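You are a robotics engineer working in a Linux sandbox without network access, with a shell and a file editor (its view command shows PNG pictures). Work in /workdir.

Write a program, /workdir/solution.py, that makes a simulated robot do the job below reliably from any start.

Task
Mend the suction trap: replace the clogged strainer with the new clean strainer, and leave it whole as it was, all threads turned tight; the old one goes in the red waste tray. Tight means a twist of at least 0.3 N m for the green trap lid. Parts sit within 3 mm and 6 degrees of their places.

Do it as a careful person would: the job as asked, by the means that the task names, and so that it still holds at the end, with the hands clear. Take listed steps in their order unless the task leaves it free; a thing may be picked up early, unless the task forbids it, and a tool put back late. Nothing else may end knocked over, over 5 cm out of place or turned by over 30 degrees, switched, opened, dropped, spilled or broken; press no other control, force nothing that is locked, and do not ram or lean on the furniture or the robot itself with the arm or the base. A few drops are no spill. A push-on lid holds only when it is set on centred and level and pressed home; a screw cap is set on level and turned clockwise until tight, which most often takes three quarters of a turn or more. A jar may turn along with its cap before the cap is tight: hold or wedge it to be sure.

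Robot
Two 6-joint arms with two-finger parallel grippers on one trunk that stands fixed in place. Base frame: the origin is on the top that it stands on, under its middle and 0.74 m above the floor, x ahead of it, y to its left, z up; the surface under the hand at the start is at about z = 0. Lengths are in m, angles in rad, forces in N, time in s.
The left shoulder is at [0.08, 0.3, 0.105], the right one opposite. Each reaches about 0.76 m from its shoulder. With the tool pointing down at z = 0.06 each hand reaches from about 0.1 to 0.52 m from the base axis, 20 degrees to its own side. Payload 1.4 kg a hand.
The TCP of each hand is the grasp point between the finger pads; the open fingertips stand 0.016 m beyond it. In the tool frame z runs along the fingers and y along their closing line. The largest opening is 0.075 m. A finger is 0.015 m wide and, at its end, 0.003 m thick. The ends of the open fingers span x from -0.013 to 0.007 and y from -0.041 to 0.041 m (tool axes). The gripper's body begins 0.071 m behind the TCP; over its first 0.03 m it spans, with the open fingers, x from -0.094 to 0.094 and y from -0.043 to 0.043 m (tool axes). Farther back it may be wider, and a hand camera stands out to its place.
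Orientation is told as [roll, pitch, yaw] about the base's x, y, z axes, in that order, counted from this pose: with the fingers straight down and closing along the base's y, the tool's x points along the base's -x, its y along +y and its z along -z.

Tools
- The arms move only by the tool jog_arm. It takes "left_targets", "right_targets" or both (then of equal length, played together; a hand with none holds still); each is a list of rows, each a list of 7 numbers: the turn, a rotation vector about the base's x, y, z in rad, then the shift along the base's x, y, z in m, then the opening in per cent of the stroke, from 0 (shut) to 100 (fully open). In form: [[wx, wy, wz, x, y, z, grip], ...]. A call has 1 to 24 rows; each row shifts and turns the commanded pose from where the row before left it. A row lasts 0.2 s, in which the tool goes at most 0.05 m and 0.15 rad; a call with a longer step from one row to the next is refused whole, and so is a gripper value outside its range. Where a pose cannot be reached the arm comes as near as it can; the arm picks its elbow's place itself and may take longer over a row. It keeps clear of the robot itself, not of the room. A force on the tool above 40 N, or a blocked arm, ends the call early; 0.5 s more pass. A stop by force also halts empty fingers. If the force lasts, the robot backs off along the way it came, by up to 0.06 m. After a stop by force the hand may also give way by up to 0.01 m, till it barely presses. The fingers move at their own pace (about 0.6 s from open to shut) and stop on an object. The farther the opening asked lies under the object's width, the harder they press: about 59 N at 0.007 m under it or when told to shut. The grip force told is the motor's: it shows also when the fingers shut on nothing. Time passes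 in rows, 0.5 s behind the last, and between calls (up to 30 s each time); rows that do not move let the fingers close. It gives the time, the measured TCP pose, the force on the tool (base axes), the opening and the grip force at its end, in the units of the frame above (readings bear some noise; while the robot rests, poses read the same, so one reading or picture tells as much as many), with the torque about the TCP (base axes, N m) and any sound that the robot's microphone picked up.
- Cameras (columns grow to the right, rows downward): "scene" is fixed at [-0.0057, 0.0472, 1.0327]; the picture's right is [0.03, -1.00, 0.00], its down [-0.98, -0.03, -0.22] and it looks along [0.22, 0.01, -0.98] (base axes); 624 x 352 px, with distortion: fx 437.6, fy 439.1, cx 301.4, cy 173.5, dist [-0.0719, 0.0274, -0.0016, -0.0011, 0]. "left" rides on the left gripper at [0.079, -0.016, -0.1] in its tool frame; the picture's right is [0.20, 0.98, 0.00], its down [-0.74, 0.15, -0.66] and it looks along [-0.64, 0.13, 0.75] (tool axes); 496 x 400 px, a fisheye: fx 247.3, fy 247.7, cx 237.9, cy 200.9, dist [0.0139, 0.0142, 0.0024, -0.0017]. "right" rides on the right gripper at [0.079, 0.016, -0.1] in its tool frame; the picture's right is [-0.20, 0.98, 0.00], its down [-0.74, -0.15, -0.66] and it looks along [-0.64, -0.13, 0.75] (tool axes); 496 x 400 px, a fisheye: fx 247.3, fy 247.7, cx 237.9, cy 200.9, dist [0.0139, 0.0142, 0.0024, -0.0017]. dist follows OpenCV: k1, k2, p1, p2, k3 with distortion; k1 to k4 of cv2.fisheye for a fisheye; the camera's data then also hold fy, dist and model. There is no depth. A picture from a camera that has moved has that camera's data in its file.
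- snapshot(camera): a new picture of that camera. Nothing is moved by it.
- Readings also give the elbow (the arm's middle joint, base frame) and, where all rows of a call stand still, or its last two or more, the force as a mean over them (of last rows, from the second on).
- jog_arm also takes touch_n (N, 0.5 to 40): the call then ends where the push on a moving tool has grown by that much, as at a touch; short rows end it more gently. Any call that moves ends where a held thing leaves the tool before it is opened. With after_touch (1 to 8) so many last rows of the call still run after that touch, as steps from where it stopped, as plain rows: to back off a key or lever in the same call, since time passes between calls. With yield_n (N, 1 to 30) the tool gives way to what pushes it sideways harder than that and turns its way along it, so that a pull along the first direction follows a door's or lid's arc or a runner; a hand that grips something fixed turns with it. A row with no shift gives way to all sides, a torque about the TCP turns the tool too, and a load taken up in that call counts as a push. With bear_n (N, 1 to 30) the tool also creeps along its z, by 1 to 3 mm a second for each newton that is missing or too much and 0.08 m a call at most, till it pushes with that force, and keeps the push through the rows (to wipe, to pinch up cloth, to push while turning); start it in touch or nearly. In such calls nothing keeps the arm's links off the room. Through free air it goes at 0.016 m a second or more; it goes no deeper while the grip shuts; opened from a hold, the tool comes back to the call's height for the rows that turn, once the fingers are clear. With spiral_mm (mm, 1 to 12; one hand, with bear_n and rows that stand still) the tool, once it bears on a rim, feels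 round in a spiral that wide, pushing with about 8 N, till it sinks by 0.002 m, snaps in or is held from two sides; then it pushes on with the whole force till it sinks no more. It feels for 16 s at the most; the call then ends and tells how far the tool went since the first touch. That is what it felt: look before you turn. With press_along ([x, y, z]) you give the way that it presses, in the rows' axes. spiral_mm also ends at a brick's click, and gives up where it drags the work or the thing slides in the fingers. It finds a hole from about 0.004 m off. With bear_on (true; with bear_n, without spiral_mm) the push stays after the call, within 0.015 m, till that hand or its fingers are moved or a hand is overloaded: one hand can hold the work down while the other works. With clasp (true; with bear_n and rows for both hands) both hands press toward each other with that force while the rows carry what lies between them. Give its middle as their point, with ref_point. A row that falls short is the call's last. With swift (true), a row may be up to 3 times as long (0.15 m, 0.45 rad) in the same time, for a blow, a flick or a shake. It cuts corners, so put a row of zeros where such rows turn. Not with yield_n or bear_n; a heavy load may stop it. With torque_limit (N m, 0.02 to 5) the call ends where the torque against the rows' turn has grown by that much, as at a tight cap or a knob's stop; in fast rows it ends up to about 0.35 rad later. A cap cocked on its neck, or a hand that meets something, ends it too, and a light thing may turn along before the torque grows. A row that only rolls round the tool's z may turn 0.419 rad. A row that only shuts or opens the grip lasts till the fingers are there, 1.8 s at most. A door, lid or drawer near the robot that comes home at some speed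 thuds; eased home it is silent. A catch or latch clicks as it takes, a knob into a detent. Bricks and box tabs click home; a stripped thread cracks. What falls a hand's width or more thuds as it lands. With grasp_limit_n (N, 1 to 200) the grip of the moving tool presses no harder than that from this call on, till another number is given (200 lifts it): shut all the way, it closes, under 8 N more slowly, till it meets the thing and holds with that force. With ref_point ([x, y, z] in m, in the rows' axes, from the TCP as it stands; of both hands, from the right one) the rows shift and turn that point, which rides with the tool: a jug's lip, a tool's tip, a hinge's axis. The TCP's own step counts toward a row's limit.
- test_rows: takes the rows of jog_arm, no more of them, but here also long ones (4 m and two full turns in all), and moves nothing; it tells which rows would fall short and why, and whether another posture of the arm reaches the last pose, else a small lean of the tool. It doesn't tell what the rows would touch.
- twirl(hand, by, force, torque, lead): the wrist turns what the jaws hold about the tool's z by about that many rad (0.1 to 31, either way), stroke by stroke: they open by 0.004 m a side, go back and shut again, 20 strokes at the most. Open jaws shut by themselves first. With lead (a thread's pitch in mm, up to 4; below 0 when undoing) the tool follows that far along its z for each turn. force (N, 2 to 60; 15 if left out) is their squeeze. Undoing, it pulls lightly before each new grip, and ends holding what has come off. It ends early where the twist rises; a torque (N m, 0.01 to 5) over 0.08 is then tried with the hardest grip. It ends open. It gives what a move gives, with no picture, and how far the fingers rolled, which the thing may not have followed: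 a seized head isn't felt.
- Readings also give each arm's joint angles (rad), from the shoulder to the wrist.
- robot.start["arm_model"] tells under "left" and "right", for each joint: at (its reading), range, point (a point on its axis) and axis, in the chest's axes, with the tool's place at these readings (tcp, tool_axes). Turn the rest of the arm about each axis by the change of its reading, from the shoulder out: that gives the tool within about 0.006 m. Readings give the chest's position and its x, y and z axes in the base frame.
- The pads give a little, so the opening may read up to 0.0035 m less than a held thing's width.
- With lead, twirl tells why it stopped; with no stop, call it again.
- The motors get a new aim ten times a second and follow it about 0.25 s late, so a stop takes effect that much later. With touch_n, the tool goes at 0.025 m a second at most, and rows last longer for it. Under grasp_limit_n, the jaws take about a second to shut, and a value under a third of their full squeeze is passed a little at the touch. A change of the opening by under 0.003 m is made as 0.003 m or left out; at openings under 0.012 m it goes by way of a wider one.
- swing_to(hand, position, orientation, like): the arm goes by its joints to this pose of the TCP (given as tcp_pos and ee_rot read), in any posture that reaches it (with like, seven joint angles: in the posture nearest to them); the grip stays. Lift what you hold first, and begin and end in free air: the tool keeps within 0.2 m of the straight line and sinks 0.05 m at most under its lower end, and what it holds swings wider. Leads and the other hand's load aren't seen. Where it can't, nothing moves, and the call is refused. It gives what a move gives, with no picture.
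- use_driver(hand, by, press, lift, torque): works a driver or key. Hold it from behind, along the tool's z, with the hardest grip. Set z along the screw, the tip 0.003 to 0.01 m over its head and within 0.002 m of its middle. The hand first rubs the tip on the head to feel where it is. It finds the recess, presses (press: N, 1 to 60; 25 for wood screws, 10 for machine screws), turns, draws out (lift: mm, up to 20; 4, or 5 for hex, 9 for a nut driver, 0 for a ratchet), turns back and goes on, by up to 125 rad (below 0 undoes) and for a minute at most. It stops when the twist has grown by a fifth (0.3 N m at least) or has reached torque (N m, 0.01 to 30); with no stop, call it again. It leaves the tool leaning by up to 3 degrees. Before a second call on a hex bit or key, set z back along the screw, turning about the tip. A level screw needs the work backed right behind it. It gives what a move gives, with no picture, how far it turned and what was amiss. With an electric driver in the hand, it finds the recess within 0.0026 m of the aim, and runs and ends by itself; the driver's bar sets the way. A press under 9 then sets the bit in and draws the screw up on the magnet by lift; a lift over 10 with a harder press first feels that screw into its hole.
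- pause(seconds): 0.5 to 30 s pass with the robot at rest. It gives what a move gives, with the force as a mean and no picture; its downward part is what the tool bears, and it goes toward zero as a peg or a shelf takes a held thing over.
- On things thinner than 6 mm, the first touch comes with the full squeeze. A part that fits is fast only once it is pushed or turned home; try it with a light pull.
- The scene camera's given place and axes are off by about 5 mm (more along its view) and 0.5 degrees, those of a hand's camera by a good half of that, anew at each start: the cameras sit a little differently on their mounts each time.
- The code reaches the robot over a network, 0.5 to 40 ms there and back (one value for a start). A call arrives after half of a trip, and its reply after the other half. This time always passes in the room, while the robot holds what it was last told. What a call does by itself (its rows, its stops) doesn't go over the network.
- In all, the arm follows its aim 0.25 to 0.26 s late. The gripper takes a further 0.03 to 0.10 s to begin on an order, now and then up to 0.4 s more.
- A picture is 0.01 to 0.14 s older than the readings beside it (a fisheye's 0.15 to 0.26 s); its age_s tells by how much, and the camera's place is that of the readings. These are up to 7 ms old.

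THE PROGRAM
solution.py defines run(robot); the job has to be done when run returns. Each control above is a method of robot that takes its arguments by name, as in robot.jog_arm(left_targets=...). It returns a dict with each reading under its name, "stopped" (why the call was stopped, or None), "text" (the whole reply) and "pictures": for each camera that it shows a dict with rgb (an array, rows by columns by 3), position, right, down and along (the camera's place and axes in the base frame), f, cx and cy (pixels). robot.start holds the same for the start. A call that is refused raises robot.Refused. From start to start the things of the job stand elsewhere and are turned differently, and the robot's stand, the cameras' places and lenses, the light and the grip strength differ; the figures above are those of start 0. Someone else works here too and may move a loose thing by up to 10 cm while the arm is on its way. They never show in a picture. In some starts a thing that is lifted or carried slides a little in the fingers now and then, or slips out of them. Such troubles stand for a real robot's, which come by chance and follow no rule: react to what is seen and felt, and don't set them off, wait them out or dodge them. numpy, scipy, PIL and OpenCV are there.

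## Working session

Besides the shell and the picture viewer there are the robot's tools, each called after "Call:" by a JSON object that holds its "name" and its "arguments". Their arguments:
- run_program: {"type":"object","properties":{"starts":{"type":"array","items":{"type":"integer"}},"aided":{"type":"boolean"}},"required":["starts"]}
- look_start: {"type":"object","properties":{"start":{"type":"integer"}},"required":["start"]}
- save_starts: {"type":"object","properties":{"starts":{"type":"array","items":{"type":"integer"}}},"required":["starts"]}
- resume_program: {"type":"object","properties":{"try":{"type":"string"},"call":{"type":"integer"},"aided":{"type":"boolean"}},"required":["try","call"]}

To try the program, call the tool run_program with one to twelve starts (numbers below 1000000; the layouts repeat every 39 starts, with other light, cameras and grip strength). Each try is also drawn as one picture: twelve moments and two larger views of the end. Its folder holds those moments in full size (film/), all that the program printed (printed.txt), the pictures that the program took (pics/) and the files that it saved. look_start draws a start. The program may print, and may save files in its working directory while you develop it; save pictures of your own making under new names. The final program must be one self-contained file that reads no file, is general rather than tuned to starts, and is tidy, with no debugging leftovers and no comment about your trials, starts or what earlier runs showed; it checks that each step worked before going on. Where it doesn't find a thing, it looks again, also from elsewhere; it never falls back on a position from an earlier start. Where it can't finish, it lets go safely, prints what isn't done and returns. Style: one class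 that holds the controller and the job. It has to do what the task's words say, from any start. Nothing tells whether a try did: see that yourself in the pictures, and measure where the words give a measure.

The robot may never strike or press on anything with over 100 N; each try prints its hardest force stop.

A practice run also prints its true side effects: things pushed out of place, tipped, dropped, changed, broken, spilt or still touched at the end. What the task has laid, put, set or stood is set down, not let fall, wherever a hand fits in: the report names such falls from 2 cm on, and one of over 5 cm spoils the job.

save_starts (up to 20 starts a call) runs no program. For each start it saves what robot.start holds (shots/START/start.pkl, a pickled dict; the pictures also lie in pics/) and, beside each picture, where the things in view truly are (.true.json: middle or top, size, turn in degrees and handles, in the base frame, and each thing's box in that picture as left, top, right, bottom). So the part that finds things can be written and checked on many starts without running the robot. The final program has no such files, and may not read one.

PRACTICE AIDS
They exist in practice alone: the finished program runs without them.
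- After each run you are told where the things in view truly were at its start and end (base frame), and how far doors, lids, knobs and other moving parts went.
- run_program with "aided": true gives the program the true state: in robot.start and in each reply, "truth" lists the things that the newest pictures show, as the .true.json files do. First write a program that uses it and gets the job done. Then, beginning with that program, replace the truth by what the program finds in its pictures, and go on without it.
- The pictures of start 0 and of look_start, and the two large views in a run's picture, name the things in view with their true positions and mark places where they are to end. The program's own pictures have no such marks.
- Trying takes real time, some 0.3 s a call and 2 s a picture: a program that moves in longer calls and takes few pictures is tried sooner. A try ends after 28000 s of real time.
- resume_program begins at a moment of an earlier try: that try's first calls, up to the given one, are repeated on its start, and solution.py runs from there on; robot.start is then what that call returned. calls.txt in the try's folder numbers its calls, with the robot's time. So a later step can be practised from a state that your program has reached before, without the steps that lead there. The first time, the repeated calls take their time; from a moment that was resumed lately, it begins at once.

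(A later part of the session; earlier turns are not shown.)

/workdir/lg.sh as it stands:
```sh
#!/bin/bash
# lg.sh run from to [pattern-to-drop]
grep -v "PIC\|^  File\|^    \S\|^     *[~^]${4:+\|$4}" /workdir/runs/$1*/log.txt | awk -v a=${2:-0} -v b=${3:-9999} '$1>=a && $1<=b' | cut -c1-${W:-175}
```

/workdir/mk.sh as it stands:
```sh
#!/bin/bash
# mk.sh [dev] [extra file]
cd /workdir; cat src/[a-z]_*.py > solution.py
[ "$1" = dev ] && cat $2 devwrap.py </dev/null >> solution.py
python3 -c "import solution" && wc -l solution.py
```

```bash
cd /workdir && ./mk.sh dev && W=150 ./lg.sh 023 362 700 'settle\|see_load\|sink\|see_trap\|travel\|follow' | head -90
```

```text
1853 solution.py
 362  562.9  see green lid True 0.75/0.97/1.00 0.98/0.98/1.00 (22) at [231 613 47] tilt 131.8 err [3.0 -0.5 1.3] ttilt 132 rel [-3.2 -0.1 1.3]
 362  562.9  see_astray green lid True  at [231 613 47] tilt 131.8 err [3.0 -0.5 1.3] ttilt 132 rel [-3.2 -0.1 1.3]
 362  562.9 move green lid suction trap
 362  562.9  plan_move left w 0.006 lean 155 rest 132 cost 8.63 table [230 615 0]
 362  562.9  take green lid 
 365  571.3   see green lid True 0.99/0.99/1.00 at [232 614 46] tilt 131.8 err [4.2 1.7 0.7] ttilt 132 rel [-2.0 2.1 0.7]
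 367  573.9   see green lid True 1.00/0.97/0.93 at [232 613 46] tilt 131.8 err [3.7 0.9 0.5] ttilt 132 rel [-2.5 1.3 0.5]
 370  577.7   see green lid True 0.93/0.95/0.80 at [230 614 46] tilt 131.8 err [2.4 0.8 0.5] ttilt 132 rel [-3.9 1.3 0.5]
 374  582.9   squeeze 0.0064 F[0 2 3] M[-0.01 -0.05 -0.02] 41.3
 376  584.8  plan_move left w 0.006 lean 158 rest 132 cost 7.33 table [230 610 0]
 376  584.8  leave green lid 
 384  595.9 see waste tray True 0.71/0.71/0.70 0.75/0.71/0.70 (4) at [290 222 -0] tilt 0.0 err [10.5 -0.0 -0.3] ttilt 0 rel [4.2 0.4 -0.3]
 384  595.9 see clogged strainer True 0.72/0.62/1.00 at [288 222 4] tilt 0.0 err [5.1 -1.4 -0.0] ttilt 0 rel [-1.1 -0.9 -0.0]
 384  595.9 find_astray green lid
 386  601.2  see green lid True x 0.94/0.96/0.98 (22) at [247 645 46] tilt 131.8 err [4.2 -0.0 0.9] ttilt 131 rel [-2.8 1.3 0.9]
 386  601.2  see_astray green lid True  at [247 645 46] tilt 131.8 err [4.2 -0.0 0.9] ttilt 131 rel [-2.8 1.3 0.9]
 386  601.2 move green lid suction trap
 386  601.2  plan_move left w 0.006 lean -132 rest 132 cost 9.13 table [245 645 0]
 386  601.2  take green lid 
 389  608.3   see green lid True 0.95/0.98/1.00 at [247 647 48] tilt 131.8 err [4.0 1.8 2.2] ttilt 131 rel [-3.0 3.2 2.2]
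 391  610.7   see green lid True 0.86/0.98/1.00 at [246 648 47] tilt 131.8 err [3.1 2.3 1.7] ttilt 131 rel [-3.9 3.6 1.7]
 394  614.3   see green lid True 0.85/0.96/0.99 at [246 647 47] tilt 131.8 err [2.9 1.7 1.6] ttilt 131 rel [-4.1 3.0 1.6]
 400  622.2   squeeze 0.0038 F[-0 0 -2] M[-0.02 -0.07 0.00] 32.9
 402  624.1  plan_move left w 0.006 lean -133 rest 132 cost 7.20 table [245 650 0]
 402  624.1  leave green lid 
 410  635.7 see waste tray True 0.70/0.71/0.70 0.74/0.71/0.70 (4) at [290 222 -0] tilt 0.0 err [10.5 -0.0 -0.3] ttilt 0 rel [3.4 1.3 -0.3]
 410  635.7 see clogged strainer True 0.70/0.61/1.00 at [288 222 4] tilt 0.0 err [5.1 -1.4 -0.0] ttilt 0 rel [-1.9 -0.0 -0.0]
 410  635.7 find_astray green lid
 412  641.2  see green lid True 0.91/0.98/1.00 0.95/0.98/1.00 (22) at [239 658 43] tilt 131.8 err [5.9 2.3 -2.4] ttilt 130 rel [1.7 3.4 -2.4]
 412  641.2  see_astray green lid True  at [239 658 43] tilt 131.8 err [5.9 2.3 -2.4] ttilt 130 rel [1.7 3.4 -2.4]
 412  641.2 move green lid suction trap
 412  641.2  plan_move left w 0.006 lean -132 rest 132 cost 9.28 table [240 660 0]
 412  641.2  take green lid 
 415  649.7   see green lid True 0.90/0.99/1.00 at [239 661 45] tilt 131.8 err [6.3 5.0 -0.5] ttilt 130 rel [2.1 6.0 -0.5]
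 417  652.3   see green lid True 0.83/0.98/1.00 at [238 659 46] tilt 131.8 err [5.1 3.6 1.0] ttilt 130 rel [0.9 4.6 1.0]
 420  655.7   see green lid True 0.82/0.95/0.98 at [236 658 47] tilt 131.8 err [3.5 2.2 1.4] ttilt 130 rel [-0.7 3.2 1.4]
 427  664.6   squeeze 0.0048 F[0 2 2] M[0.07 -0.05 0.00] 32.6
 429  666.5  plan_move left w 0.006 lean -134 rest 132 cost 7.25 table [235 660 0]
 429  666.5  leave green lid 
 437  677.8 see waste tray True 0.75/0.72/0.70 0.76/0.72/0.70 (4) at [290 222 -0] tilt 0.0 err [10.5 -0.0 -0.3] ttilt 0 rel [6.2 1.0 -0.3]
 437  677.8 see clogged strainer True 0.72/0.60/1.00 at [288 222 4] tilt 0.0 err [5.1 -1.4 -0.0] ttilt 0 rel [0.9 -0.3 -0.0]
 437  677.8 find_astray green lid
 439  683.1  see green lid True 0.91/0.97/1.00 0.92/0.97/1.00 (22) at [230 672 44] tilt 131.8 err [5.6 1.2 -1.5] ttilt 131 rel [4.9 -3.1 -1.5]
 439  683.1  see_astray green lid True  at [230 672 44] tilt 131.8 err [5.6 1.2 -1.5] ttilt 131 rel [4.9 -3.1 -1.5]
 439  683.1 move green lid suction trap
 439  683.1  plan_move left w 0.044 lean 88 rest 32 cost 6.84 table [230 670 0]
 439  683.1  take green lid 
 443  696.1   see green lid True 0.89/0.97/1.00 at [223 672 44] tilt 131.8 err [-1.1 1.2 -1.3] ttilt 131 rel [-1.8 -3.1 -1.3]
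 446  699.8   see green lid True 0.90/0.98/1.00 at [225 673 44] tilt 131.8 err [0.5 2.4 -1.0] ttilt 131 rel [-0.3 -1.9 -1.0]
 449  703.4   see green lid True 0.89/0.99/0.93 at [224 674 46] tilt 131.8 err [0.1 3.1 0.2] ttilt 131 rel [-0.7 -1.2 0.2]
 456  711.9   squeeze 0.0429 F[-1 -3 10] M[-1.00 -0.51 -0.10] 35.0
 458  713.9  plan_move left w 0.044 lean 88 rest 32 cost 1.27 table [220 670 0]
 458  713.9  leave green lid 
 467  731.9 see waste tray True 0.73/0.72/0.70 0.75/0.72/0.70 (4) at [290 222 -0] tilt 0.0
 467  731.9 see clogged strainer True 0.77/0.62/1.00 at [288 222 4] tilt 0.0 err [5.1 -1.4 -0.0] ttilt 0 rel [4.4 -5.7 -0.0]
 467  731.9 find_astray green lid
 469  736.0  see green lid True 0.97/0.83/1.00 0.98/0.96/1.00 (22) at [228 685 0] tilt 0.0 err [5.4 -0.5 -0.1] ttilt 0 rel [4.0 -5.7 -0.1]
 469  736.0  see_astray green lid True  at [228 685 0] tilt 0.0 err [5.4 -0.5 -0.1] ttilt 0 rel [4.0 -5.7 -0.1]
 469  736.0 move green lid suction trap
 469  736.0  plan_move left w 0.044 lean 18 rest 0 cost 0.31 suction trap [402 469 91]
 469  736.0  take green lid 
 472  741.3   see green lid True 0.96/0.97/1.00 at [228 687 1] tilt 0.0 err [5.0 2.1 0.0] ttilt 0 rel [3.7 -3.2 0.0]
 475  744.5   see green lid True 0.93/0.95/0.99 at [226 685 1] tilt 0.0 err [3.2 0.3 0.2] ttilt 0 rel [1.8 -5.0 0.2]
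 481  751.7   squeeze 0.0429 F[-0 -2 -0] M[-0.09 0.03 -0.04] 36.0
 483  753.6  plan_move left w 0.044 lean 18 rest 0 cost 0.00 suction trap [402 469 91]
 483  753.6  leave green lid 
 490  763.5   insert left
 490  763.5    enter left
 496  771.3    enter left
 538  815.5   see_fitted green lid True 0.95/0.97/1.00 at [406 467 92] tilt 0.3 err [4.5 2.9 0.6] ttilt 0 rel [-0.9 -1.1 0.6] in [0.5 -1.2 92.1]
 539  815.5 see waste tray True 0.72/0.72/0.70 0.73/0.71/0.70 (4) at [290 222 -0] tilt 0.0 err [10.5 -0.0 -0.3] ttilt 0 rel [5.1 -4.0 -0.3]
 539  815.5 see clogged strainer True 0.72/0.64/1.00 at [288 222 4] tilt 0.0 err [5.1 -1.4 -0.0] ttilt 0 rel [-0.2 -5.3 -0.0]
 539  815.5 screw_on 
 539  815.5  plan_stroke left lean 12 -0.77 1.67
 542  819.2  see_fitted green lid True 0.96/0.97/1.00 at [406 467 92] tilt 0.4 err [4.9 3.3 0.6] ttilt 0 rel [-0.8 -0.9 0.6] in [0.4 -1.0 92.1]
 545  822.7  see_fitted green lid True 0.95/0.96/0.99 at [406 467 92] tilt 0.9 err [4.8 2.5 0.1] ttilt 0 rel [-0.9 -1.4 0.1] in [0.8 -1.1 91.6]
 552  833.8  see_fitted green lid True 0.96/0.97/0.99 at [405 467 92] tilt 0.4 err [4.3 2.4 0.4] ttilt 0 rel [-0.7 -1.4 0.4] in [0.9 -1.1 91.9]
 559  842.4  squeeze 0.0429 F[4 3 2] M[0.01 0.09 -0.02] 36.0
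 581  884.8  see_fitted green lid True 0.96/0.98/0.99 at [405 466 90] tilt 0.5 err [4.2 2.3 0.2] ttilt 0 rel [-0.2 -0.6 0.2] in [0.3 -0.4 89.7]
 588  893.7  squeeze 0.0429 F[4 2 3] M[-0.09 0.00 -0.04] 31.8
 610  936.7  see_fitted green lid True 0.96/0.98/0.99 at [405 466 88] tilt 0.3 err [3.8 2.1 -0.4] ttilt 0 rel [-0.2 -0.4 -0.4] in [0.2 -0.3 88.1]
 617  945.9  squeeze 0.0429 F[-5 -2 0] M[-0.02 0.11 -0.08] 31.9
 639  989.2  see_fitted green lid True 0.96/0.98/1.00 at [405 466 87] tilt 0.1 err [3.8 1.9 0.1] ttilt 0 rel [-0.1 -0.3 0.1] in [0.2 -0.3 86.6]
 646  998.6  squeeze 0.0432 F[4 2 -1] M[-0.03 0.01 0.00] 31.6
 673 1043.4  see_fitted green lid True 0.98/0.98/1.00 at [405 467 85] tilt 0.3 err [4.3 2.8 -0.6] ttilt 0 rel [0.0 0.4 -0.6] in [-0.2 0.2 84.9]
 673 1043.4 recover 
 673 1043.4 withdraw left
 674 1047.8 recover 
 674 1047.8 left errors [-5.5 -5.2 3.1 -23.5 -4.6 -20.4 0.4 0.6 2.7 -3.9 0.5 2.5 405.2 466.4 -1081.5] lag [-3.7 -8.5 25.0 -18.7 -0.8 0.5 6.3 21.3 20.9
 674 1047.8 right errors [0.0 0.0 0.0 0.0 0.0 0.0 -2.1 0.4 -3.4 -1.5 -0.0 0.6 0.0 0.0 0.0] lag [2.7 1.4 -8.9 -6.0 -8.1 1.9 6.4 6.9 12.5 9.4 10.2 9.6]
```

Call:
{"name": "run_program", "arguments": {"starts": [0,1,3,4,10,13], "aided": true}}

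```text
start 0: the program ran to its end; ended at 631 s after 389 calls; force stops 0; side effects: none; picture: runs/024_start0/film.png
truly, at the start (base frame, m): suction trap middle [0.194, 0.05, 0.049], turned -58.0 degrees; clean strainer middle [0.321, 0.261, 0.04], turned 38.0 degrees; green trap lid middle [0.194, 0.05, 0.107], turned -58.0 degrees; red waste tray top [0.352, -0.165, 0.004], turned -103.0 degrees; yellow probe middle [0.391, -0.382, 0.019], turned -90.0 degrees; green plugger middle [0.359, -0.382, 0.019], turned -90.0 degrees; blue mirror middle [0.327, -0.387, 0.019], turned -90.0 degrees; instrument rest middle [0.31, -0.368, 0.01], turned -90.0 degrees; black spatula middle [0.295, -0.386, 0.019], turned -90.0 degrees; leaflet middle [0.519, 0.173, 0.133], turned -88.0 degrees; red waste tray middle [0.352, -0.165, 0.014], turned -103.0 degrees; purple burnisher middle [0.263, -0.382, 0.019], turned -90.0 degrees; red scaler middle [0.231, -0.382, 0.019], turned -90.0 degrees; leaflet middle [0.624, -0.28, 0.133], turned -90.0 degrees; large cassette lid middle [0.437, -0.61, 0.125], turned to 112.0 degrees (shut 0.0, open 112.0); large steel cassette middle [0.31, -0.61, 0.018], turned -90.0 degrees
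truly, at the end (base frame, m): suction trap middle [0.194, 0.05, 0.049], turned -58.0 degrees; green trap lid middle [0.194, 0.05, 0.107], turned -23.0 degrees; clogged strainer middle [0.357, -0.169, 0.044], turned -50.0 degrees; red waste tray top [0.352, -0.165, 0.004], turned -103.0 degrees; red scaler middle [0.231, -0.382, 0.019], turned -90.0 degrees; purple burnisher middle [0.263, -0.382, 0.019], turned -90.0 degrees; black spatula middle [0.295, -0.386, 0.019], turned -90.0 degrees; blue mirror middle [0.327, -0.387, 0.019], turned -90.0 degrees; instrument rest middle [0.31, -0.368, 0.01], turned -90.0 degrees; green plugger middle [0.359, -0.382, 0.019], turned -90.0 degrees; large steel cassette middle [0.31, -0.61, 0.018], turned -90.0 degrees; yellow probe middle [0.391, -0.382, 0.019], turned -90.0 degrees; large cassette lid middle [0.437, -0.61, 0.125], turned to 112.0 degrees (shut 0.0, open 112.0); leaflet middle [0.519, 0.173, 0.133], turned -88.0 degrees; red waste tray middle [0.352, -0.165, 0.014], turned -103.0 degrees
truly, parts that move: large cassette lid turns from 0 (shut) to 112 (open) degrees: 112 at the start, 112 to 112 on the way, 112 at the end
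Setback: the left arm was stopped.
The trap is mended.
calls 389 pics 66 clock 630.9 cpu 28

start 1: the program ran to its end; ended at 590 s after 361 calls; force stops 0; side effects: none; picture: runs/024_start1/film.png
truly, at the start (base frame, m): suction trap middle [0.284, 0.406, 0.049], turned -115.0 degrees; clean strainer middle [0.063, 0.48, 0.04], turned 106.0 degrees; green trap lid middle [0.284, 0.406, 0.107], turned -115.0 degrees; red waste tray top [0.146, 0.127, 0.004], turned -123.0 degrees; large cassette lid middle [0.337, -0.31, 0.125], turned to 112.0 degrees (shut 0.0, open 112.0); large steel cassette middle [0.21, -0.31, 0.018], turned -90.0 degrees; yellow probe middle [0.291, -0.082, 0.019], turned -90.0 degrees; green plugger middle [0.259, -0.082, 0.019], turned -90.0 degrees; blue mirror middle [0.227, -0.087, 0.019], turned -90.0 degrees; instrument rest middle [0.21, -0.068, 0.01], turned -90.0 degrees; black spatula middle [0.195, -0.086, 0.019], turned -90.0 degrees; purple burnisher middle [0.163, -0.082, 0.019], turned -90.0 degrees; leaflet middle [0.524, 0.02, 0.133], turned -90.0 degrees; red scaler middle [0.131, -0.082, 0.019], turned -90.0 degrees; leaflet middle [0.534, 0.468, 0.133], turned -95.0 degrees
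truly, at the end (base frame, m): suction trap middle [0.284, 0.406, 0.049], turned -115.0 degrees; green trap lid middle [0.284, 0.406, 0.107], turned -61.0 degrees; clogged strainer middle [0.147, 0.128, 0.044], turned 158.0 degrees; red waste tray top [0.146, 0.127, 0.004], turned -123.0 degrees; large cassette lid middle [0.337, -0.31, 0.125], turned to 112.0 degrees (shut 0.0, open 112.0); large steel cassette middle [0.21, -0.31, 0.018], turned -90.0 degrees; yellow probe middle [0.291, -0.082, 0.019], turned -90.0 degrees; green plugger middle [0.259, -0.082, 0.019], turned -90.0 degrees; blue mirror middle [0.227, -0.087, 0.019], turned -90.0 degrees; leaflet middle [0.534, 0.468, 0.133], turned -95.0 degrees; instrument rest middle [0.21, -0.068, 0.01], turned -90.0 degrees; black spatula middle [0.195, -0.086, 0.019], turned -90.0 degrees; red waste tray middle [0.146, 0.127, 0.014], turned -123.0 degrees; purple burnisher middle [0.163, -0.082, 0.019], turned -90.0 degrees; leaflet middle [0.524, 0.02, 0.133], turned -90.0 degrees; red scaler middle [0.131, -0.082, 0.019], turned -90.0 degrees
truly, parts that move: large cassette lid turns from 0 (shut) to 112 (open) degrees: 112 at the start, 112 to 112 on the way, 112 at the end
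The trap is mended.
calls 361 pics 61 clock 589.8 cpu 22

start 3: the program ran to its end; ended at 760 s after 508 calls; force stops 0; side effects: none; picture: runs/024_start3/film.png
truly, at the start (base frame, m): suction trap middle [0.401, 0.464, 0.049], turned -62.0 degrees; clean strainer middle [0.215, 0.453, 0.04], turned 72.0 degrees; green trap lid middle [0.401, 0.464, 0.107], turned -59.0 degrees; red waste tray top [0.28, 0.222, 0.004], turned -80.0 degrees; large steel cassette middle [0.31, -0.21, 0.018], turned -90.0 degrees; large cassette lid middle [0.437, -0.21, 0.125], turned to 112.0 degrees (shut 0.0, open 112.0); blue mirror middle [0.327, 0.013, 0.019], turned -90.0 degrees; black spatula middle [0.295, 0.014, 0.019], turned -90.0 degrees; purple burnisher middle [0.263, 0.018, 0.019], turned -90.0 degrees; green plugger middle [0.359, 0.018, 0.019], turned -90.0 degrees; red scaler middle [0.231, 0.018, 0.019], turned -90.0 degrees; instrument rest middle [0.31, 0.032, 0.01], turned -90.0 degrees; yellow probe middle [0.391, 0.018, 0.019], turned -90.0 degrees; red waste tray middle [0.28, 0.222, 0.014], turned -80.0 degrees
truly, at the end (base frame, m): suction trap middle [0.4, 0.465, 0.049], turned -62.0 degrees; green trap lid middle [0.4, 0.465, 0.107], turned -28.0 degrees; clogged strainer middle [0.282, 0.224, 0.044], turned -107.0 degrees; red waste tray top [0.28, 0.222, 0.004], turned -80.0 degrees; large steel cassette middle [0.31, -0.21, 0.018], turned -90.0 degrees; large cassette lid middle [0.437, -0.21, 0.125], turned to 112.0 degrees (shut 0.0, open 112.0); red waste tray middle [0.28, 0.222, 0.014], turned -80.0 degrees; blue mirror middle [0.327, 0.013, 0.019], turned -90.0 degrees; black spatula middle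 [0.295, 0.014, 0.019], turned -90.0 degrees; purple burnisher middle [0.263, 0.018, 0.019], turned -90.0 degrees; green plugger middle [0.359, 0.018, 0.019], turned -90.0 degrees; red scaler middle [0.231, 0.018, 0.019], turned -90.0 degrees; instrument rest middle [0.31, 0.032, 0.01], turned -90.0 degrees; yellow probe middle [0.391, 0.018, 0.019], turned -90.0 degrees; leaflet middle [0.642, 0.572, 0.133], turned -97.0 degrees
truly, parts that move: large cassette lid turns from 0 (shut) to 112 (open) degrees: 112 at the start, 112 to 112 on the way, 112 at the end
Setback: the left arm was stopped.
Setback: the green lid does not go in.
Setback: the suction trap is not where it should be.
The trap is mended.
calls 508 pics 79 clock 760.2 cpu 32

start 4: the program ran to its end; ended at 592 s after 370 calls; force stops 0; side effects: none; picture: runs/024_start4/film.png
truly, at the start (base frame, m): suction trap middle [0.307, 0.423, 0.049], turned -133.0 degrees; clean strainer middle [0.308, 0.64, 0.04], turned -62.0 degrees; green trap lid middle [0.307, 0.423, 0.107], turned -133.0 degrees; red waste tray top [0.33, 0.198, 0.004], turned -98.0 degrees; large steel cassette middle [0.31, -0.26, 0.018], turned -90.0 degrees; large cassette lid middle [0.437, -0.26, 0.125], turned to 112.0 degrees (shut 0.0, open 112.0); blue mirror middle [0.327, -0.037, 0.019], turned -90.0 degrees; black spatula middle [0.295, -0.036, 0.019], turned -90.0 degrees; purple burnisher middle [0.263, -0.032, 0.019], turned -90.0 degrees; green plugger middle [0.359, -0.032, 0.019], turned -90.0 degrees; red scaler middle [0.231, -0.032, 0.019], turned -90.0 degrees; instrument rest middle [0.31, -0.018, 0.01], turned -90.0 degrees; yellow probe middle [0.391, -0.032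, 0.019], turned -90.0 degrees; leaflet middle [0.549, 0.513, 0.133], turned -89.0 degrees
truly, at the end (base frame, m): suction trap middle [0.307, 0.423, 0.049], turned -133.0 degrees; green trap lid middle [0.307, 0.423, 0.107], turned -95.0 degrees; clogged strainer middle [0.331, 0.199, 0.044], turned -178.0 degrees; large steel cassette middle [0.31, -0.26, 0.018], turned -90.0 degrees; large cassette lid middle [0.437, -0.26, 0.125], turned to 112.0 degrees (shut 0.0, open 112.0); blue mirror middle [0.327, -0.037, 0.019], turned -90.0 degrees; red waste tray middle [0.33, 0.198, 0.014], turned -98.0 degrees; black spatula middle [0.295, -0.036, 0.019], turned -90.0 degrees; purple burnisher middle [0.263, -0.032, 0.019], turned -90.0 degrees; green plugger middle [0.359, -0.032, 0.019], turned -90.0 degrees; red scaler middle [0.231, -0.032, 0.019], turned -90.0 degrees; instrument rest middle [0.31, -0.018, 0.01], turned -90.0 degrees; yellow probe middle [0.391, -0.032, 0.019], turned -90.0 degrees; leaflet middle [0.549, 0.513, 0.133], turned -89.0 degrees
truly, parts that move: large cassette lid turns from 0 (shut) to 112 (open) degrees: 112 at the start, 112 to 112 on the way, 112 at the end
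The trap is mended.
calls 370 pics 59 clock 591.8 cpu 22

start 10: the program ran to its end; ended at 606 s after 371 calls; force stops 0; side effects: none; picture: runs/024_start10/film.png
truly, at the start (base frame, m): suction trap middle [0.33, 0.432, 0.049], turned -83.0 degrees; clean strainer middle [0.168, 0.473, 0.04], turned 102.0 degrees; green trap lid middle [0.33, 0.432, 0.107], turned -83.0 degrees; red waste tray top [0.226, 0.217, 0.004], turned -53.0 degrees; large steel cassette middle [0.31, -0.26, 0.018], turned -90.0 degrees; large cassette lid middle [0.437, -0.26, 0.125], turned to 112.0 degrees (shut 0.0, open 112.0); blue mirror middle [0.327, -0.037, 0.019], turned -90.0 degrees; black spatula middle [0.295, -0.036, 0.019], turned -90.0 degrees; purple burnisher middle [0.263, -0.032, 0.019], turned -90.0 degrees; green plugger middle [0.359, -0.032, 0.019], turned -90.0 degrees; red scaler middle [0.231, -0.032, 0.019], turned -90.0 degrees; instrument rest middle [0.31, -0.018, 0.01], turned -90.0 degrees; yellow probe middle [0.391, -0.032, 0.019], turned -90.0 degrees; leaflet middle [0.529, 0.508, 0.133], turned -91.0 degrees; red waste tray middle [0.226, 0.217, 0.014], turned -53.0 degrees
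truly, at the end (base frame, m): suction trap middle [0.33, 0.432, 0.049], turned -83.0 degrees; green trap lid middle [0.33, 0.432, 0.107], turned -45.0 degrees; clogged strainer middle [0.225, 0.217, 0.044], turned 177.0 degrees; red waste tray top [0.226, 0.217, 0.004], turned -53.0 degrees; large steel cassette middle [0.31, -0.26, 0.018], turned -90.0 degrees; large cassette lid middle [0.437, -0.26, 0.125], turned to 112.0 degrees (shut 0.0, open 112.0); red waste tray middle [0.226, 0.217, 0.014], turned -53.0 degrees; blue mirror middle [0.327, -0.037, 0.019], turned -90.0 degrees; black spatula middle [0.295, -0.036, 0.019], turned -90.0 degrees; purple burnisher middle [0.263, -0.032, 0.019], turned -90.0 degrees; green plugger middle [0.359, -0.032, 0.019], turned -90.0 degrees; red scaler middle [0.231, -0.032, 0.019], turned -90.0 degrees; instrument rest middle [0.31, -0.018, 0.01], turned -90.0 degrees; yellow probe middle [0.391, -0.032, 0.019], turned -90.0 degrees; leaflet middle [0.529, 0.508, 0.133], turned -91.0 degrees
truly, parts that move: large cassette lid turns from 0 (shut) to 112 (open) degrees: 112 at the start, 112 to 112 on the way, 112 at the end
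The trap is mended.
calls 371 pics 61 clock 605.8 cpu 22

start 13: the program ran to its end; ended at 589 s after 364 calls; force stops 0; side effects: none; picture: runs/024_start13/film.png
truly, at the start (base frame, m): suction trap middle [0.272, 0.38, 0.049], turned -80.0 degrees; clean strainer middle [0.288, 0.581, 0.04], turned -10.0 degrees; green trap lid middle [0.272, 0.38, 0.107], turned -80.0 degrees; red waste tray top [0.286, 0.161, 0.004], turned -80.0 degrees; large steel cassette middle [0.31, -0.26, 0.018], turned -90.0 degrees; large cassette lid middle [0.437, -0.26, 0.125], turned to 112.0 degrees (shut 0.0, open 112.0); blue mirror middle [0.327, -0.037, 0.019], turned -90.0 degrees; black spatula middle [0.295, -0.036, 0.019], turned -90.0 degrees; purple burnisher middle [0.263, -0.032, 0.019], turned -90.0 degrees; green plugger middle [0.359, -0.032, 0.019], turned -90.0 degrees; red scaler middle [0.231, -0.032, 0.019], turned -90.0 degrees; instrument rest middle [0.31, -0.018, 0.01], turned -90.0 degrees; yellow probe middle [0.391, -0.032, 0.019], turned -90.0 degrees; leaflet middle [0.607, 0.521, 0.133], turned -89.0 degrees
truly, at the end (base frame, m): suction trap middle [0.272, 0.38, 0.049], turned -80.0 degrees; green trap lid middle [0.272, 0.38, 0.107], turned -26.0 degrees; clogged strainer middle [0.283, 0.162, 0.044], turned -133.0 degrees; red waste tray top [0.286, 0.161, 0.004], turned -80.0 degrees; large steel cassette middle [0.31, -0.26, 0.018], turned -90.0 degrees; large cassette lid middle [0.437, -0.26, 0.125], turned to 112.0 degrees (shut 0.0, open 112.0); blue mirror middle [0.327, -0.037, 0.019], turned -90.0 degrees; black spatula middle [0.295, -0.036, 0.019], turned -90.0 degrees; purple burnisher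 middle [0.263, -0.032, 0.019], turned -90.0 degrees; green plugger middle [0.359, -0.032, 0.019], turned -90.0 degrees; red scaler middle [0.231, -0.032, 0.019], turned -90.0 degrees; instrument rest middle [0.31, -0.018, 0.01], turned -90.0 degrees; yellow probe middle [0.391, -0.032, 0.019], turned -90.0 degrees; red waste tray middle [0.286, 0.161, 0.014], turned -80.0 degrees; leaflet middle [0.607, 0.521, 0.133], turned -89.0 degrees
truly, parts that move: large cassette lid turns from 0 (shut) to 112 (open) degrees: 112 at the start, 112 to 112 on the way, 112 at the end
The trap is mended.
calls 364 pics 59 clock 589.4 cpu 22
```

```bash
cd /workdir && grep -n "!!\|TEXT\|REFUSED" runs/024_start{0,1,3,4,10,13}/log.txt | cut -c1-220
```

```text
runs/024_start0/log.txt:137: 133  233.3   TEXT stopped in row 6 (left hand): the held thing left the tool; the commanded pose is now the measured one []
runs/024_start0/log.txt:138: 133  233.3   !! take the left arm was stopped
runs/024_start0/log.txt:139: 133  233.3  !! move the left arm was stopped
runs/024_start3/log.txt:87: 104  186.0   TEXT stopped in row 7 (left hand): the held thing left the tool; the commanded pose is now the measured one []
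runs/024_start3/log.txt:88: 104  186.0   !! take the left arm was stopped
runs/024_start3/log.txt:89: 104  186.0  !! move the left arm was stopped
runs/024_start3/log.txt:336: 345  494.1     !! enter the green lid does not go in
runs/024_start3/log.txt:337: 345  494.1    !! insert the green lid does not go in
runs/024_start3/log.txt:338: 345  494.1   !! leave the green lid does not go in
runs/024_start3/log.txt:339: 345  494.1  !! move the green lid does not go in
runs/024_start3/log.txt:371: 382  539.8   !! leave the suction trap is not where it should be
runs/024_start3/log.txt:372: 382  539.8  !! move the suction trap is not where it should be
```

View /workdir/runs/024_start3/film.png

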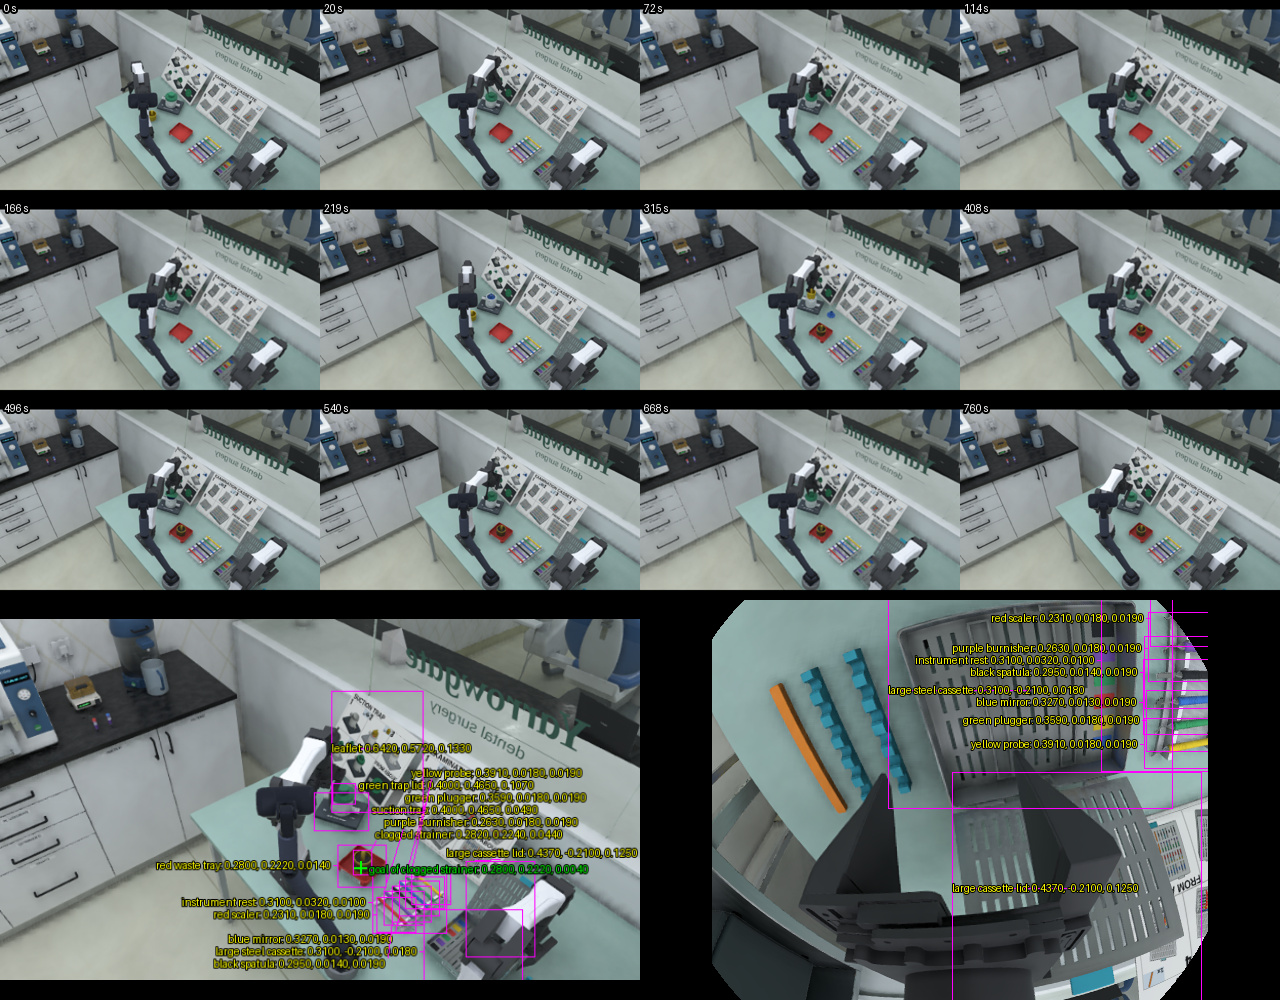

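```bash
cd /workdir && W=190 ./lg.sh 024_start3 95 125 ; echo ------; W=190 ./lg.sh 024_start3 262 400 
```

```text
  95  175.4   travel left to [406 467 172] miss [0.2 -0.6 -1.8 -4.5 -0.4 -3.7] room [24.1 21.1 21.1]
  96  175.4   see_trap True 0.97/0.85/0.50 at [406 467 0] tilt 0.0 err [5.2 2.8 0.0] ttilt 0 yaw -62.4/-62.0
  96  175.4   see_fitted green lid True 0.95/0.97/1.00 at [405 466 91] tilt 0.1 err [5.3 2.1 -0.1] ttilt 0 rel [0.1 -0.7 -0.1] in [0.1 -1.1 91.4]
  97  176.9   settle [0.2 -0.7 2.6 1.4 -3.8 0.1]
  99  178.6   see_trap True 0.94/0.87/0.58 at [406 467 0] tilt 0.0 err [5.3 3.2 0.0] ttilt 0 yaw -62.4/-62.0
  99  178.6   see_fitted green lid True 0.96/0.96/0.99 at [406 467 91] tilt 0.3 err [5.5 2.6 -0.0] ttilt 0 rel [0.2 -0.5 -0.0] in [0.0 -0.9 91.5]
 100  179.9   settle [0.1 -0.4 0.4 -1.9 3.0 0.9]
 102  182.6   squeeze 0.0429 F[6 3 1] M[-0.01 0.03 -0.02] 35.7
 104  186.0   TEXT stopped in row 7 (left hand): the held thing left the tool; the commanded pose is now the measured one []
 104  186.0   !! take the left arm was stopped
 104  186.0  !! move the left arm was stopped
 104  186.0 recover 
 106  187.5 see waste tray True 0.78/0.84/1.00 at [287 218 0] tilt 0.0 err [7.0 -3.7 0.1] ttilt 0 rel [0.7 -5.9 0.1]
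 106  187.5 see clean strainer False x at [219 451 0] tilt 0.0 err [4.1 -1.9 -0.1] ttilt 0 rel [-2.2 -4.0 -0.1]
 106  187.5 find_astray green lid
 108  190.1  travel left to [379 454 170] miss [1.6 1.8 -5.5 -3.4 8.0 2.0] room [34.9 33.9 34.4]
 109  190.1  see_trap True 0.73/0.67/0.84 at [405 466 0] tilt 0.0 err [5.3 1.5 0.0] ttilt 0 yaw -62.3/-62.0
 109  190.1  see_astray green lid True 0.98/0.96/0.96 0.99/0.96/0.96 (4) at [404 466 92] tilt 0.2 err [4.3 0.6 0.3] ttilt 0 rel [-1.0 -0.9 0.3]
 109  190.1 move green lid table
 109  190.1  plan_move left w 0.044 lean 24 rest 0 cost 1.23 table [320 630 0]
 109  190.1  take green lid 
 111  195.4   travel left to [404 466 173] miss [1.0 -0.3 -3.0 -3.2 -2.0 4.3] room [23.9 21.0 21.0]
 112  195.4   see_trap True 0.96/0.87/0.41 at [406 467 0] tilt 0.0 err [5.5 1.7 0.0] ttilt 0 yaw -62.2/-62.0
 112  195.4   see_fitted green lid True 0.98/0.97/1.00 at [405 467 92] tilt 0.3 err [5.2 1.4 0.5] ttilt 0 rel [-0.3 -0.3 0.5] in [0.1 -0.3 92.0]
 113  197.1   settle [0.7 0.9 1.2 4.9 -2.0 0.3]
 115  198.8   see_trap True 0.89/0.82/0.56 at [406 467 0] tilt 0.0 err [5.5 1.7 0.0] ttilt 0 yaw -62.2/-62.0
 115  198.8   see_fitted green lid True 0.94/0.94/1.00 at [405 466 92] tilt 0.4 err [4.8 0.6 0.3] ttilt 0 rel [-0.7 -1.1 0.3] in [0.6 -1.0 91.8]
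 116  200.1   settle [0.2 -0.6 0.1 -0.4 -0.0 -3.3]
 118  202.7   squeeze 0.0429 F[-1 1 0] M[-0.07 -0.09 -0.13] 35.9
 121  205.9   see_load True 0.66/0.91/0.96 0.66/0.92/0.96 (8) at [406 466 125] tilt 0.1 err [3.9 0.4 -0.2] ttilt 0 rel [-1.7 -1.3 -0.2] grip [0.3 -0.0 0.3] axis [-22.5 -0.1]
 121  205.9  plan_move left w 0.044 lean 23 rest 0 cost 0.74 table [320 630 0]
 121  205.9  leave green lid 
 122  211.4   travel left to [320 630 90] miss [3.4 -0.2 3.9 7.3 -9.9 -8.4] room [16.0 16.0 50.0]
 123  211.4   see_load True 0.87/0.94/0.96 at [316 630 46] tilt 0.8 err [4.4 2.4 4.3] ttilt 2 rel [-1.1 0.6 4.3] grip [0.2 0.1 0.6] axis [-22.6 -0.2]
 125  215.1   sink -4 above 8.6 xy [1.7 3.1] F[3 3 6] M[0.00 0.32 0.04]
------
 263  399.9   squeeze 0.0432 F[1 -0 2] M[-0.02 0.03 0.05] 36.2
 265  401.8   see_load True 0.97/0.97/0.95 at [323 634 33] tilt 0.9 err [5.0 1.2 2.7] ttilt 0 rel [-1.9 -0.0 2.7] grip [0.3 0.0 -0.3] axis [-16.9 -0.5]
 265  401.8  plan_move left w 0.044 lean 17 rest 0 cost 0.00 suction trap [407 466 91]
 265  401.8  leave green lid 
 266  405.8   travel left to [407 466 179] miss [-0.9 -0.6 1.8 7.5 5.7 0.7] room [48.1 17.4 17.4]
 267  405.8   see_load True 0.76/0.95/0.96 at [408 466 137] tilt 0.6 err [4.8 0.5 -0.1] ttilt 1 rel [-2.1 -0.7 -0.1] grip [0.4 -0.1 -0.5] axis [-17.0 -0.4]
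 267  405.8   see_trap True 0.97/0.88/0.61 at [407 466 0] tilt 0.0 err [7.4 1.4 0.0] ttilt 0 yaw -62.2/-62.0
 267  405.8   insert left
 267  405.8    enter left
 272  412.2     settle [1.2 -0.4 -0.3 -0.9 -3.7 -3.1]
 273  413.6     sink -8 above -0.5 xy [0.2 1.3] F[6 3 1] M[0.03 0.05 0.07]
 273  413.6    enter left
 278  419.2     settle [-1.7 -0.3 -3.7 -4.5 14.1 -0.6]
 279  420.7     sink -7 above 14.2 xy [2.8 1.7] F[1 2 16] M[-0.17 0.17 0.01]
 281  422.0     see_load True 0.75/0.94/0.96 at [411 468 106] tilt 3.7 err [4.5 0.3 0.5] ttilt 0 rel [-2.9 -1.1 0.5] grip [2.0 0.1 -0.9] axis [-13.8 -0.1]
 281  422.0     see_trap True 0.96/0.87/0.61 at [407 467 0] tilt 0.0 err [6.9 1.7 0.0] ttilt 0 yaw -62.3/-62.0
 286  428.4     settle [-1.6 -1.6 -3.6 -4.9 16.8 2.3]
 287  430.0     sink -7 above 14.4 xy [3.2 0.6] F[4 2 13] M[-0.20 0.09 -0.06]
 289  431.3     see_load True 0.89/0.96/0.96 at [408 468 105] tilt 1.1 err [4.8 0.3 -0.2] ttilt 3 rel [-2.1 -1.4 -0.2] grip [1.1 0.2 -0.4] axis [-15.2 -0.3]
 289  431.3     see_trap True 0.97/0.87/0.62 at [406 467 0] tilt 0.0 err [6.4 1.6 0.0] ttilt 0 yaw -62.3/-62.0
 294  437.1     settle [-0.5 -1.2 -2.8 -8.4 9.6 -0.5]
 295  438.6     sink -7 above 14.0 xy [1.5 2.0] F[2 2 15] M[-0.14 0.03 0.00]
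 297  440.0     see_load True 0.91/0.96/0.96 at [408 466 105] tilt 2.0 err [5.3 0.8 -0.2] ttilt 3 rel [-1.1 -0.8 -0.2] grip [0.3 0.1 -0.4] axis [-17.0 -0.2]
 297  440.0     see_trap True 0.96/0.86/0.62 at [406 467 0] tilt 0.0 err [6.2 1.8 0.0] ttilt 0 yaw -62.3/-62.0
 302  446.1     settle [0.1 -0.3 -3.1 -3.9 6.2 -0.1]
 303  447.6     sink -7 above 15.0 xy [1.4 0.2] F[3 0 16] M[-0.07 0.22 -0.04]
 305  449.0     see_load True 0.83/0.94/0.96 at [409 467 105] tilt 0.9 err [5.5 0.8 -0.3] ttilt 1 rel [-0.7 -1.0 -0.3] grip [1.0 0.0 -0.6] axis [-16.4 -0.2]
 305  449.0     see_trap True 0.96/0.86/0.61 at [406 467 0] tilt 0.0 err [6.3 1.8 0.0] ttilt 0 yaw -62.4/-62.0
 310  454.8     settle [-1.7 -1.5 -3.6 -6.9 13.3 -3.3]
 311  456.3     sink -7 above 15.4 xy [4.3 1.2] F[2 0 16] M[-0.10 0.19 0.01]
 313  457.8     see_load True 0.88/0.95/0.96 at [407 467 106] tilt 1.9 err [4.9 1.2 0.7] ttilt 3 rel [-1.4 -0.5 0.7] grip [0.2 0.1 -0.4] axis [-18.2 -0.2]
 313  457.8     see_trap True 0.96/0.86/0.63 at [406 467 0] tilt 0.0 err [6.3 1.8 0.0] ttilt 0 yaw -62.4/-62.0
 318  463.9     settle [-0.4 -1.0 -3.7 -6.6 10.0 -0.8]
 319  465.4     sink -7 above 14.9 xy [1.9 1.9] F[-2 1 18] M[-0.09 0.15 -0.02]
 321  466.7     see_load True 0.78/0.93/0.96 at [409 467 106] tilt 0.3 err [4.4 1.0 0.8] ttilt 2 rel [-1.9 -0.8 0.8] grip [1.1 -0.0 -0.8] axis [-18.1 -0.2]
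 321  466.7     see_trap True 0.95/0.86/0.61 at [406 467 0] tilt 0.0 err [6.1 2.0 0.0] ttilt 0 yaw -62.4/-62.0
 326  472.5     settle [-2.2 1.3 -3.3 -0.3 13.6 3.7]
 327  474.1     sink -7 above 14.8 xy [2.4 0.5] F[3 0 16] M[-0.10 0.16 -0.07]
 329  475.4     see_load True 0.83/0.94/0.96 at [407 468 105] tilt 0.9 err [4.5 0.8 -0.3] ttilt 3 rel [-1.6 -1.2 -0.3] grip [0.9 -0.1 -0.6] axis [-18.5 -0.4]
 329  475.4     see_trap True 0.96/0.87/0.61 at [406 467 0] tilt 0.0 err [6.1 2.1 0.0] ttilt 0 yaw -62.3/-62.0
 334  481.6     settle [-2.0 -1.3 -3.6 -10.6 16.0 2.5]
 335  483.1     sink -7 above 14.9 xy [3.5 2.5] F[-1 0 17] M[-0.03 0.23 -0.02]
 337  484.4     see_load True 0.76/0.94/0.96 at [407 467 106] tilt 1.5 err [4.1 1.7 0.1] ttilt 2 rel [-2.0 -0.4 0.1] grip [0.2 -0.0 -0.6] axis [-20.0 -0.2]
 337  484.4     see_trap True 0.97/0.87/0.61 at [406 467 0] tilt 0.0 err [5.9 2.3 0.0] ttilt 0 yaw -62.3/-62.0
 342  490.5     settle [-0.0 -0.1 -4.4 -2.4 7.5 -0.8]
 343  492.5     sink -7 above 10.1 xy [8.0 2.6] F[-0 1 14] M[-0.10 0.19 0.02]
 345  494.1     see_load True 0.73/0.92/0.97 0.74/0.92/0.97 (8) at [405 467 105] tilt 18.3 err [4.1 1.6 1.1] ttilt 19 rel [-1.9 -0.7 1.1] grip [-1.6 -0.1 -1.4] axis [-36.8 0.0]
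 345  494.1     see_trap True 0.93/0.86/0.56 at [406 467 0] tilt 0.0 err [6.1 2.4 0.0] ttilt 0 yaw -62.3/-62.0
 345  494.1     !! enter the green lid does not go in
 345  494.1    !! insert the green lid does not go in
 345  494.1   !! leave the green lid does not go in
 345  494.1  !! move the green lid does not go in
 345  494.1 recover 
 347  496.4 see waste tray True 0.73/0.72/0.70 0.74/0.71/0.70 (4) at [288 221 -1] tilt 0.0 err [8.1 -1.1 -0.6] ttilt 0 rel [2.0 -3.5 -0.6]
 347  496.4 see clogged strainer True 0.76/0.62/1.00 at [287 223 4] tilt 0.0 err [4.6 -0.5 -0.3] ttilt 0 rel [-1.5 -3.0 -0.3]
 347  496.4 move green lid suction trap
 347  496.4  plan_move left w 0.044 lean 40 rest 0 cost 0.00 suction trap [406 467 91]
 347  496.4  leave green lid 
 348  500.1   travel left to [406 467 177] miss [5.8 2.3 19.9 19.3 -57.1 -1.2] room [-4.9 -4.9 17.4]
 349  500.1   see_load True 0.60/0.90/0.97 0.61/0.90/0.97 (8) at [398 464 119] tilt 3.3 err [6.2 0.6 1.8] ttilt 4 rel [0.1 -1.8 1.8] grip [-1.6 -0.1 -1.7] axis [-36.6 0.2]
 349  500.1   see_trap True 0.92/0.75/0.50 at [406 467 0] tilt 0.0 err [6.4 2.0 0.0] ttilt 0 yaw -62.1/-62.0
 349  500.1   insert left
 349  500.1    enter left
 354  507.2     settle [-2.5 -0.2 -1.1 -6.4 8.5 4.9]
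 355  508.5     sink -8 above -5.1 xy [-1.2 -0.2] F[-0 -2 3] M[0.18 0.11 -0.02]
 355  508.5    enter left
 360  514.5     settle [-0.2 0.9 -0.1 0.3 0.7 1.2]
 361  515.8     sink -7 above 7.7 xy [4.4 2.8] F[-0 -0 8] M[-0.18 0.21 -0.01]
 363  517.1     see_load True 0.56/0.92/0.98 0.57/0.88/0.97 (8) at [403 465 103] tilt 3.0 err [4.6 0.3 1.4] ttilt 4 rel [-1.8 -1.7 1.4] grip [-1.0 -0.1 -2.3] axis [-38.5 0.4]
 363  517.1     see_trap True 0.92/0.75/0.45 at [406 467 0] tilt 0.0 err [6.2 1.8 0.0] ttilt 0 yaw -62.0/-62.0
 368  523.9     settle [-1.4 -0.5 0.0 2.7 1.4 0.6]
 369  525.2     sink -7 above 11.5 xy [2.4 2.6] F[1 0 8] M[-0.16 0.15 -0.02]
 371  526.5     see_load True 0.56/0.89/0.98 0.57/0.89/0.98 (8) at [406 468 102] tilt 1.7 err [5.8 1.3 -0.6] ttilt 1 rel [-0.4 -0.5 -0.6] grip [-0.4 0.3 -0.3] axis [-37.8 -1.0]
 371  526.5     see_trap True 0.90/0.76/0.41 at [406 466 0] tilt 0.0 err [6.3 1.3 0.0] ttilt 0 yaw -61.9/-62.0
 376  533.0     settle [-0.6 -0.9 -0.6 -3.2 -0.6 -2.7]
 377  534.4     sink -7 above 1.3 xy [0.3 0.9] F[2 0 2] M[0.01 0.06 0.01]
 378  535.5    sink -2 above 2.4 xy [-0.1 0.3] F[-4 -3 5] M[0.32 -0.03 0.07]
 382  539.8   see_trap False 0.87/0.78/0.13 at [406 466 0] tilt 0.0 err [6.3 1.3 0.0] ttilt 0 yaw -61.9/-62.0
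 382  539.8   !! leave the suction trap is not where it should be
 382  539.8  !! move the suction trap is not where it should be
 382  539.8 recover 
 383  539.8 see waste tray True 0.73/0.72/0.70 0.74/0.71/0.70 (4) at [288 221 -1] tilt 0.0 err [8.1 -1.1 -0.6] ttilt 0
 383  539.8 see clogged strainer True 0.75/0.64/1.00 at [287 223 4] tilt 0.0 err [4.6 -0.5 -0.3] ttilt 0
 383  539.8 find suction trap
 384  539.8  see_trap True 0.78/0.76/0.75 0.94/0.80/0.75 (6) at [399 462 0] tilt 0.0 err [-0.7 -2.9 0.0] ttilt 0 yaw -59.4/-62.0
 384  539.8 screw_on 
 384  539.8  plan_stroke left lean 12 -0.78 1.67
 386  544.5  travel left to [399 462 172] miss [-3.1 -1.3 -3.9 -8.0 18.1 1.9] room [35.3 21.1 21.1]
 387  544.5  see_trap True 0.99/0.88/0.44 at [407 466 0] tilt 0.0 err [6.6 0.7 0.0] ttilt 0 yaw -61.8/-62.0
 387  544.5  see_fitted green lid True 0.96/0.97/1.00 at [405 465 92] tilt 0.1 err [5.1 -0.3 0.9] ttilt 0 rel [-1.5 -1.0 0.9] in [0.2 -1.7 92.4]
 388  546.3  settle [-0.4 -1.1 2.1 3.2 0.4 -7.8]
 390  548.0  see_trap True 0.94/0.87/0.61 at [407 466 0] tilt 0.0 err [6.5 1.2 0.0] ttilt 0 yaw -61.8/-62.0
 390  548.0  see_fitted green lid True 0.95/0.96/0.99 at [406 465 92] tilt 0.7 err [5.4 0.2 0.3] ttilt 0 rel [-1.2 -0.9 0.3] in [0.3 -1.2 91.8]
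 390  548.0  settle [0.2 -0.1 -1.0 -0.5 -1.9 1.3]
 393  554.4  see_trap True 0.66/0.87/0.55 at [406 466 0] tilt 0.0 err [5.9 1.2 0.0] ttilt 0 yaw -61.7/-62.0
 393  554.4  see_fitted green lid True 0.96/0.98/1.00 at [405 465 92] tilt 0.6 err [5.2 -0.4 0.5] ttilt 0 rel [-0.7 -1.6 0.5] in [1.0 -1.1 92.0]
 394  555.8  settle [0.5 -0.0 0.3 -2.3 1.8 1.5]
 396  558.9  squeeze 0.0429 F[8 3 4] M[-0.21 0.38 0.00] 31.7
 397  560.8  follow yaw 1.530 [-0.1 -0.3 -9.3 -9.3 17.2 -9.9] F[8 2 7] M[-0.10 0.95 0.12]
 398  562.8  follow yaw 1.376 [-0.3 -0.4 -9.0 -6.5 16.0 -6.7] F[6 1 5] M[0.08 0.59 0.14]
 399  564.7  follow yaw 1.228 [-0.5 -0.4 -9.3 -2.7 15.4 -8.2] F[-0 0 6] M[0.08 0.06 0.08]
 400  566.6  follow yaw 1.080 [-1.0 0.4 -9.1 -9.1 17.8 -11.2] F[6 4 8] M[-0.09 0.31 0.10]
```

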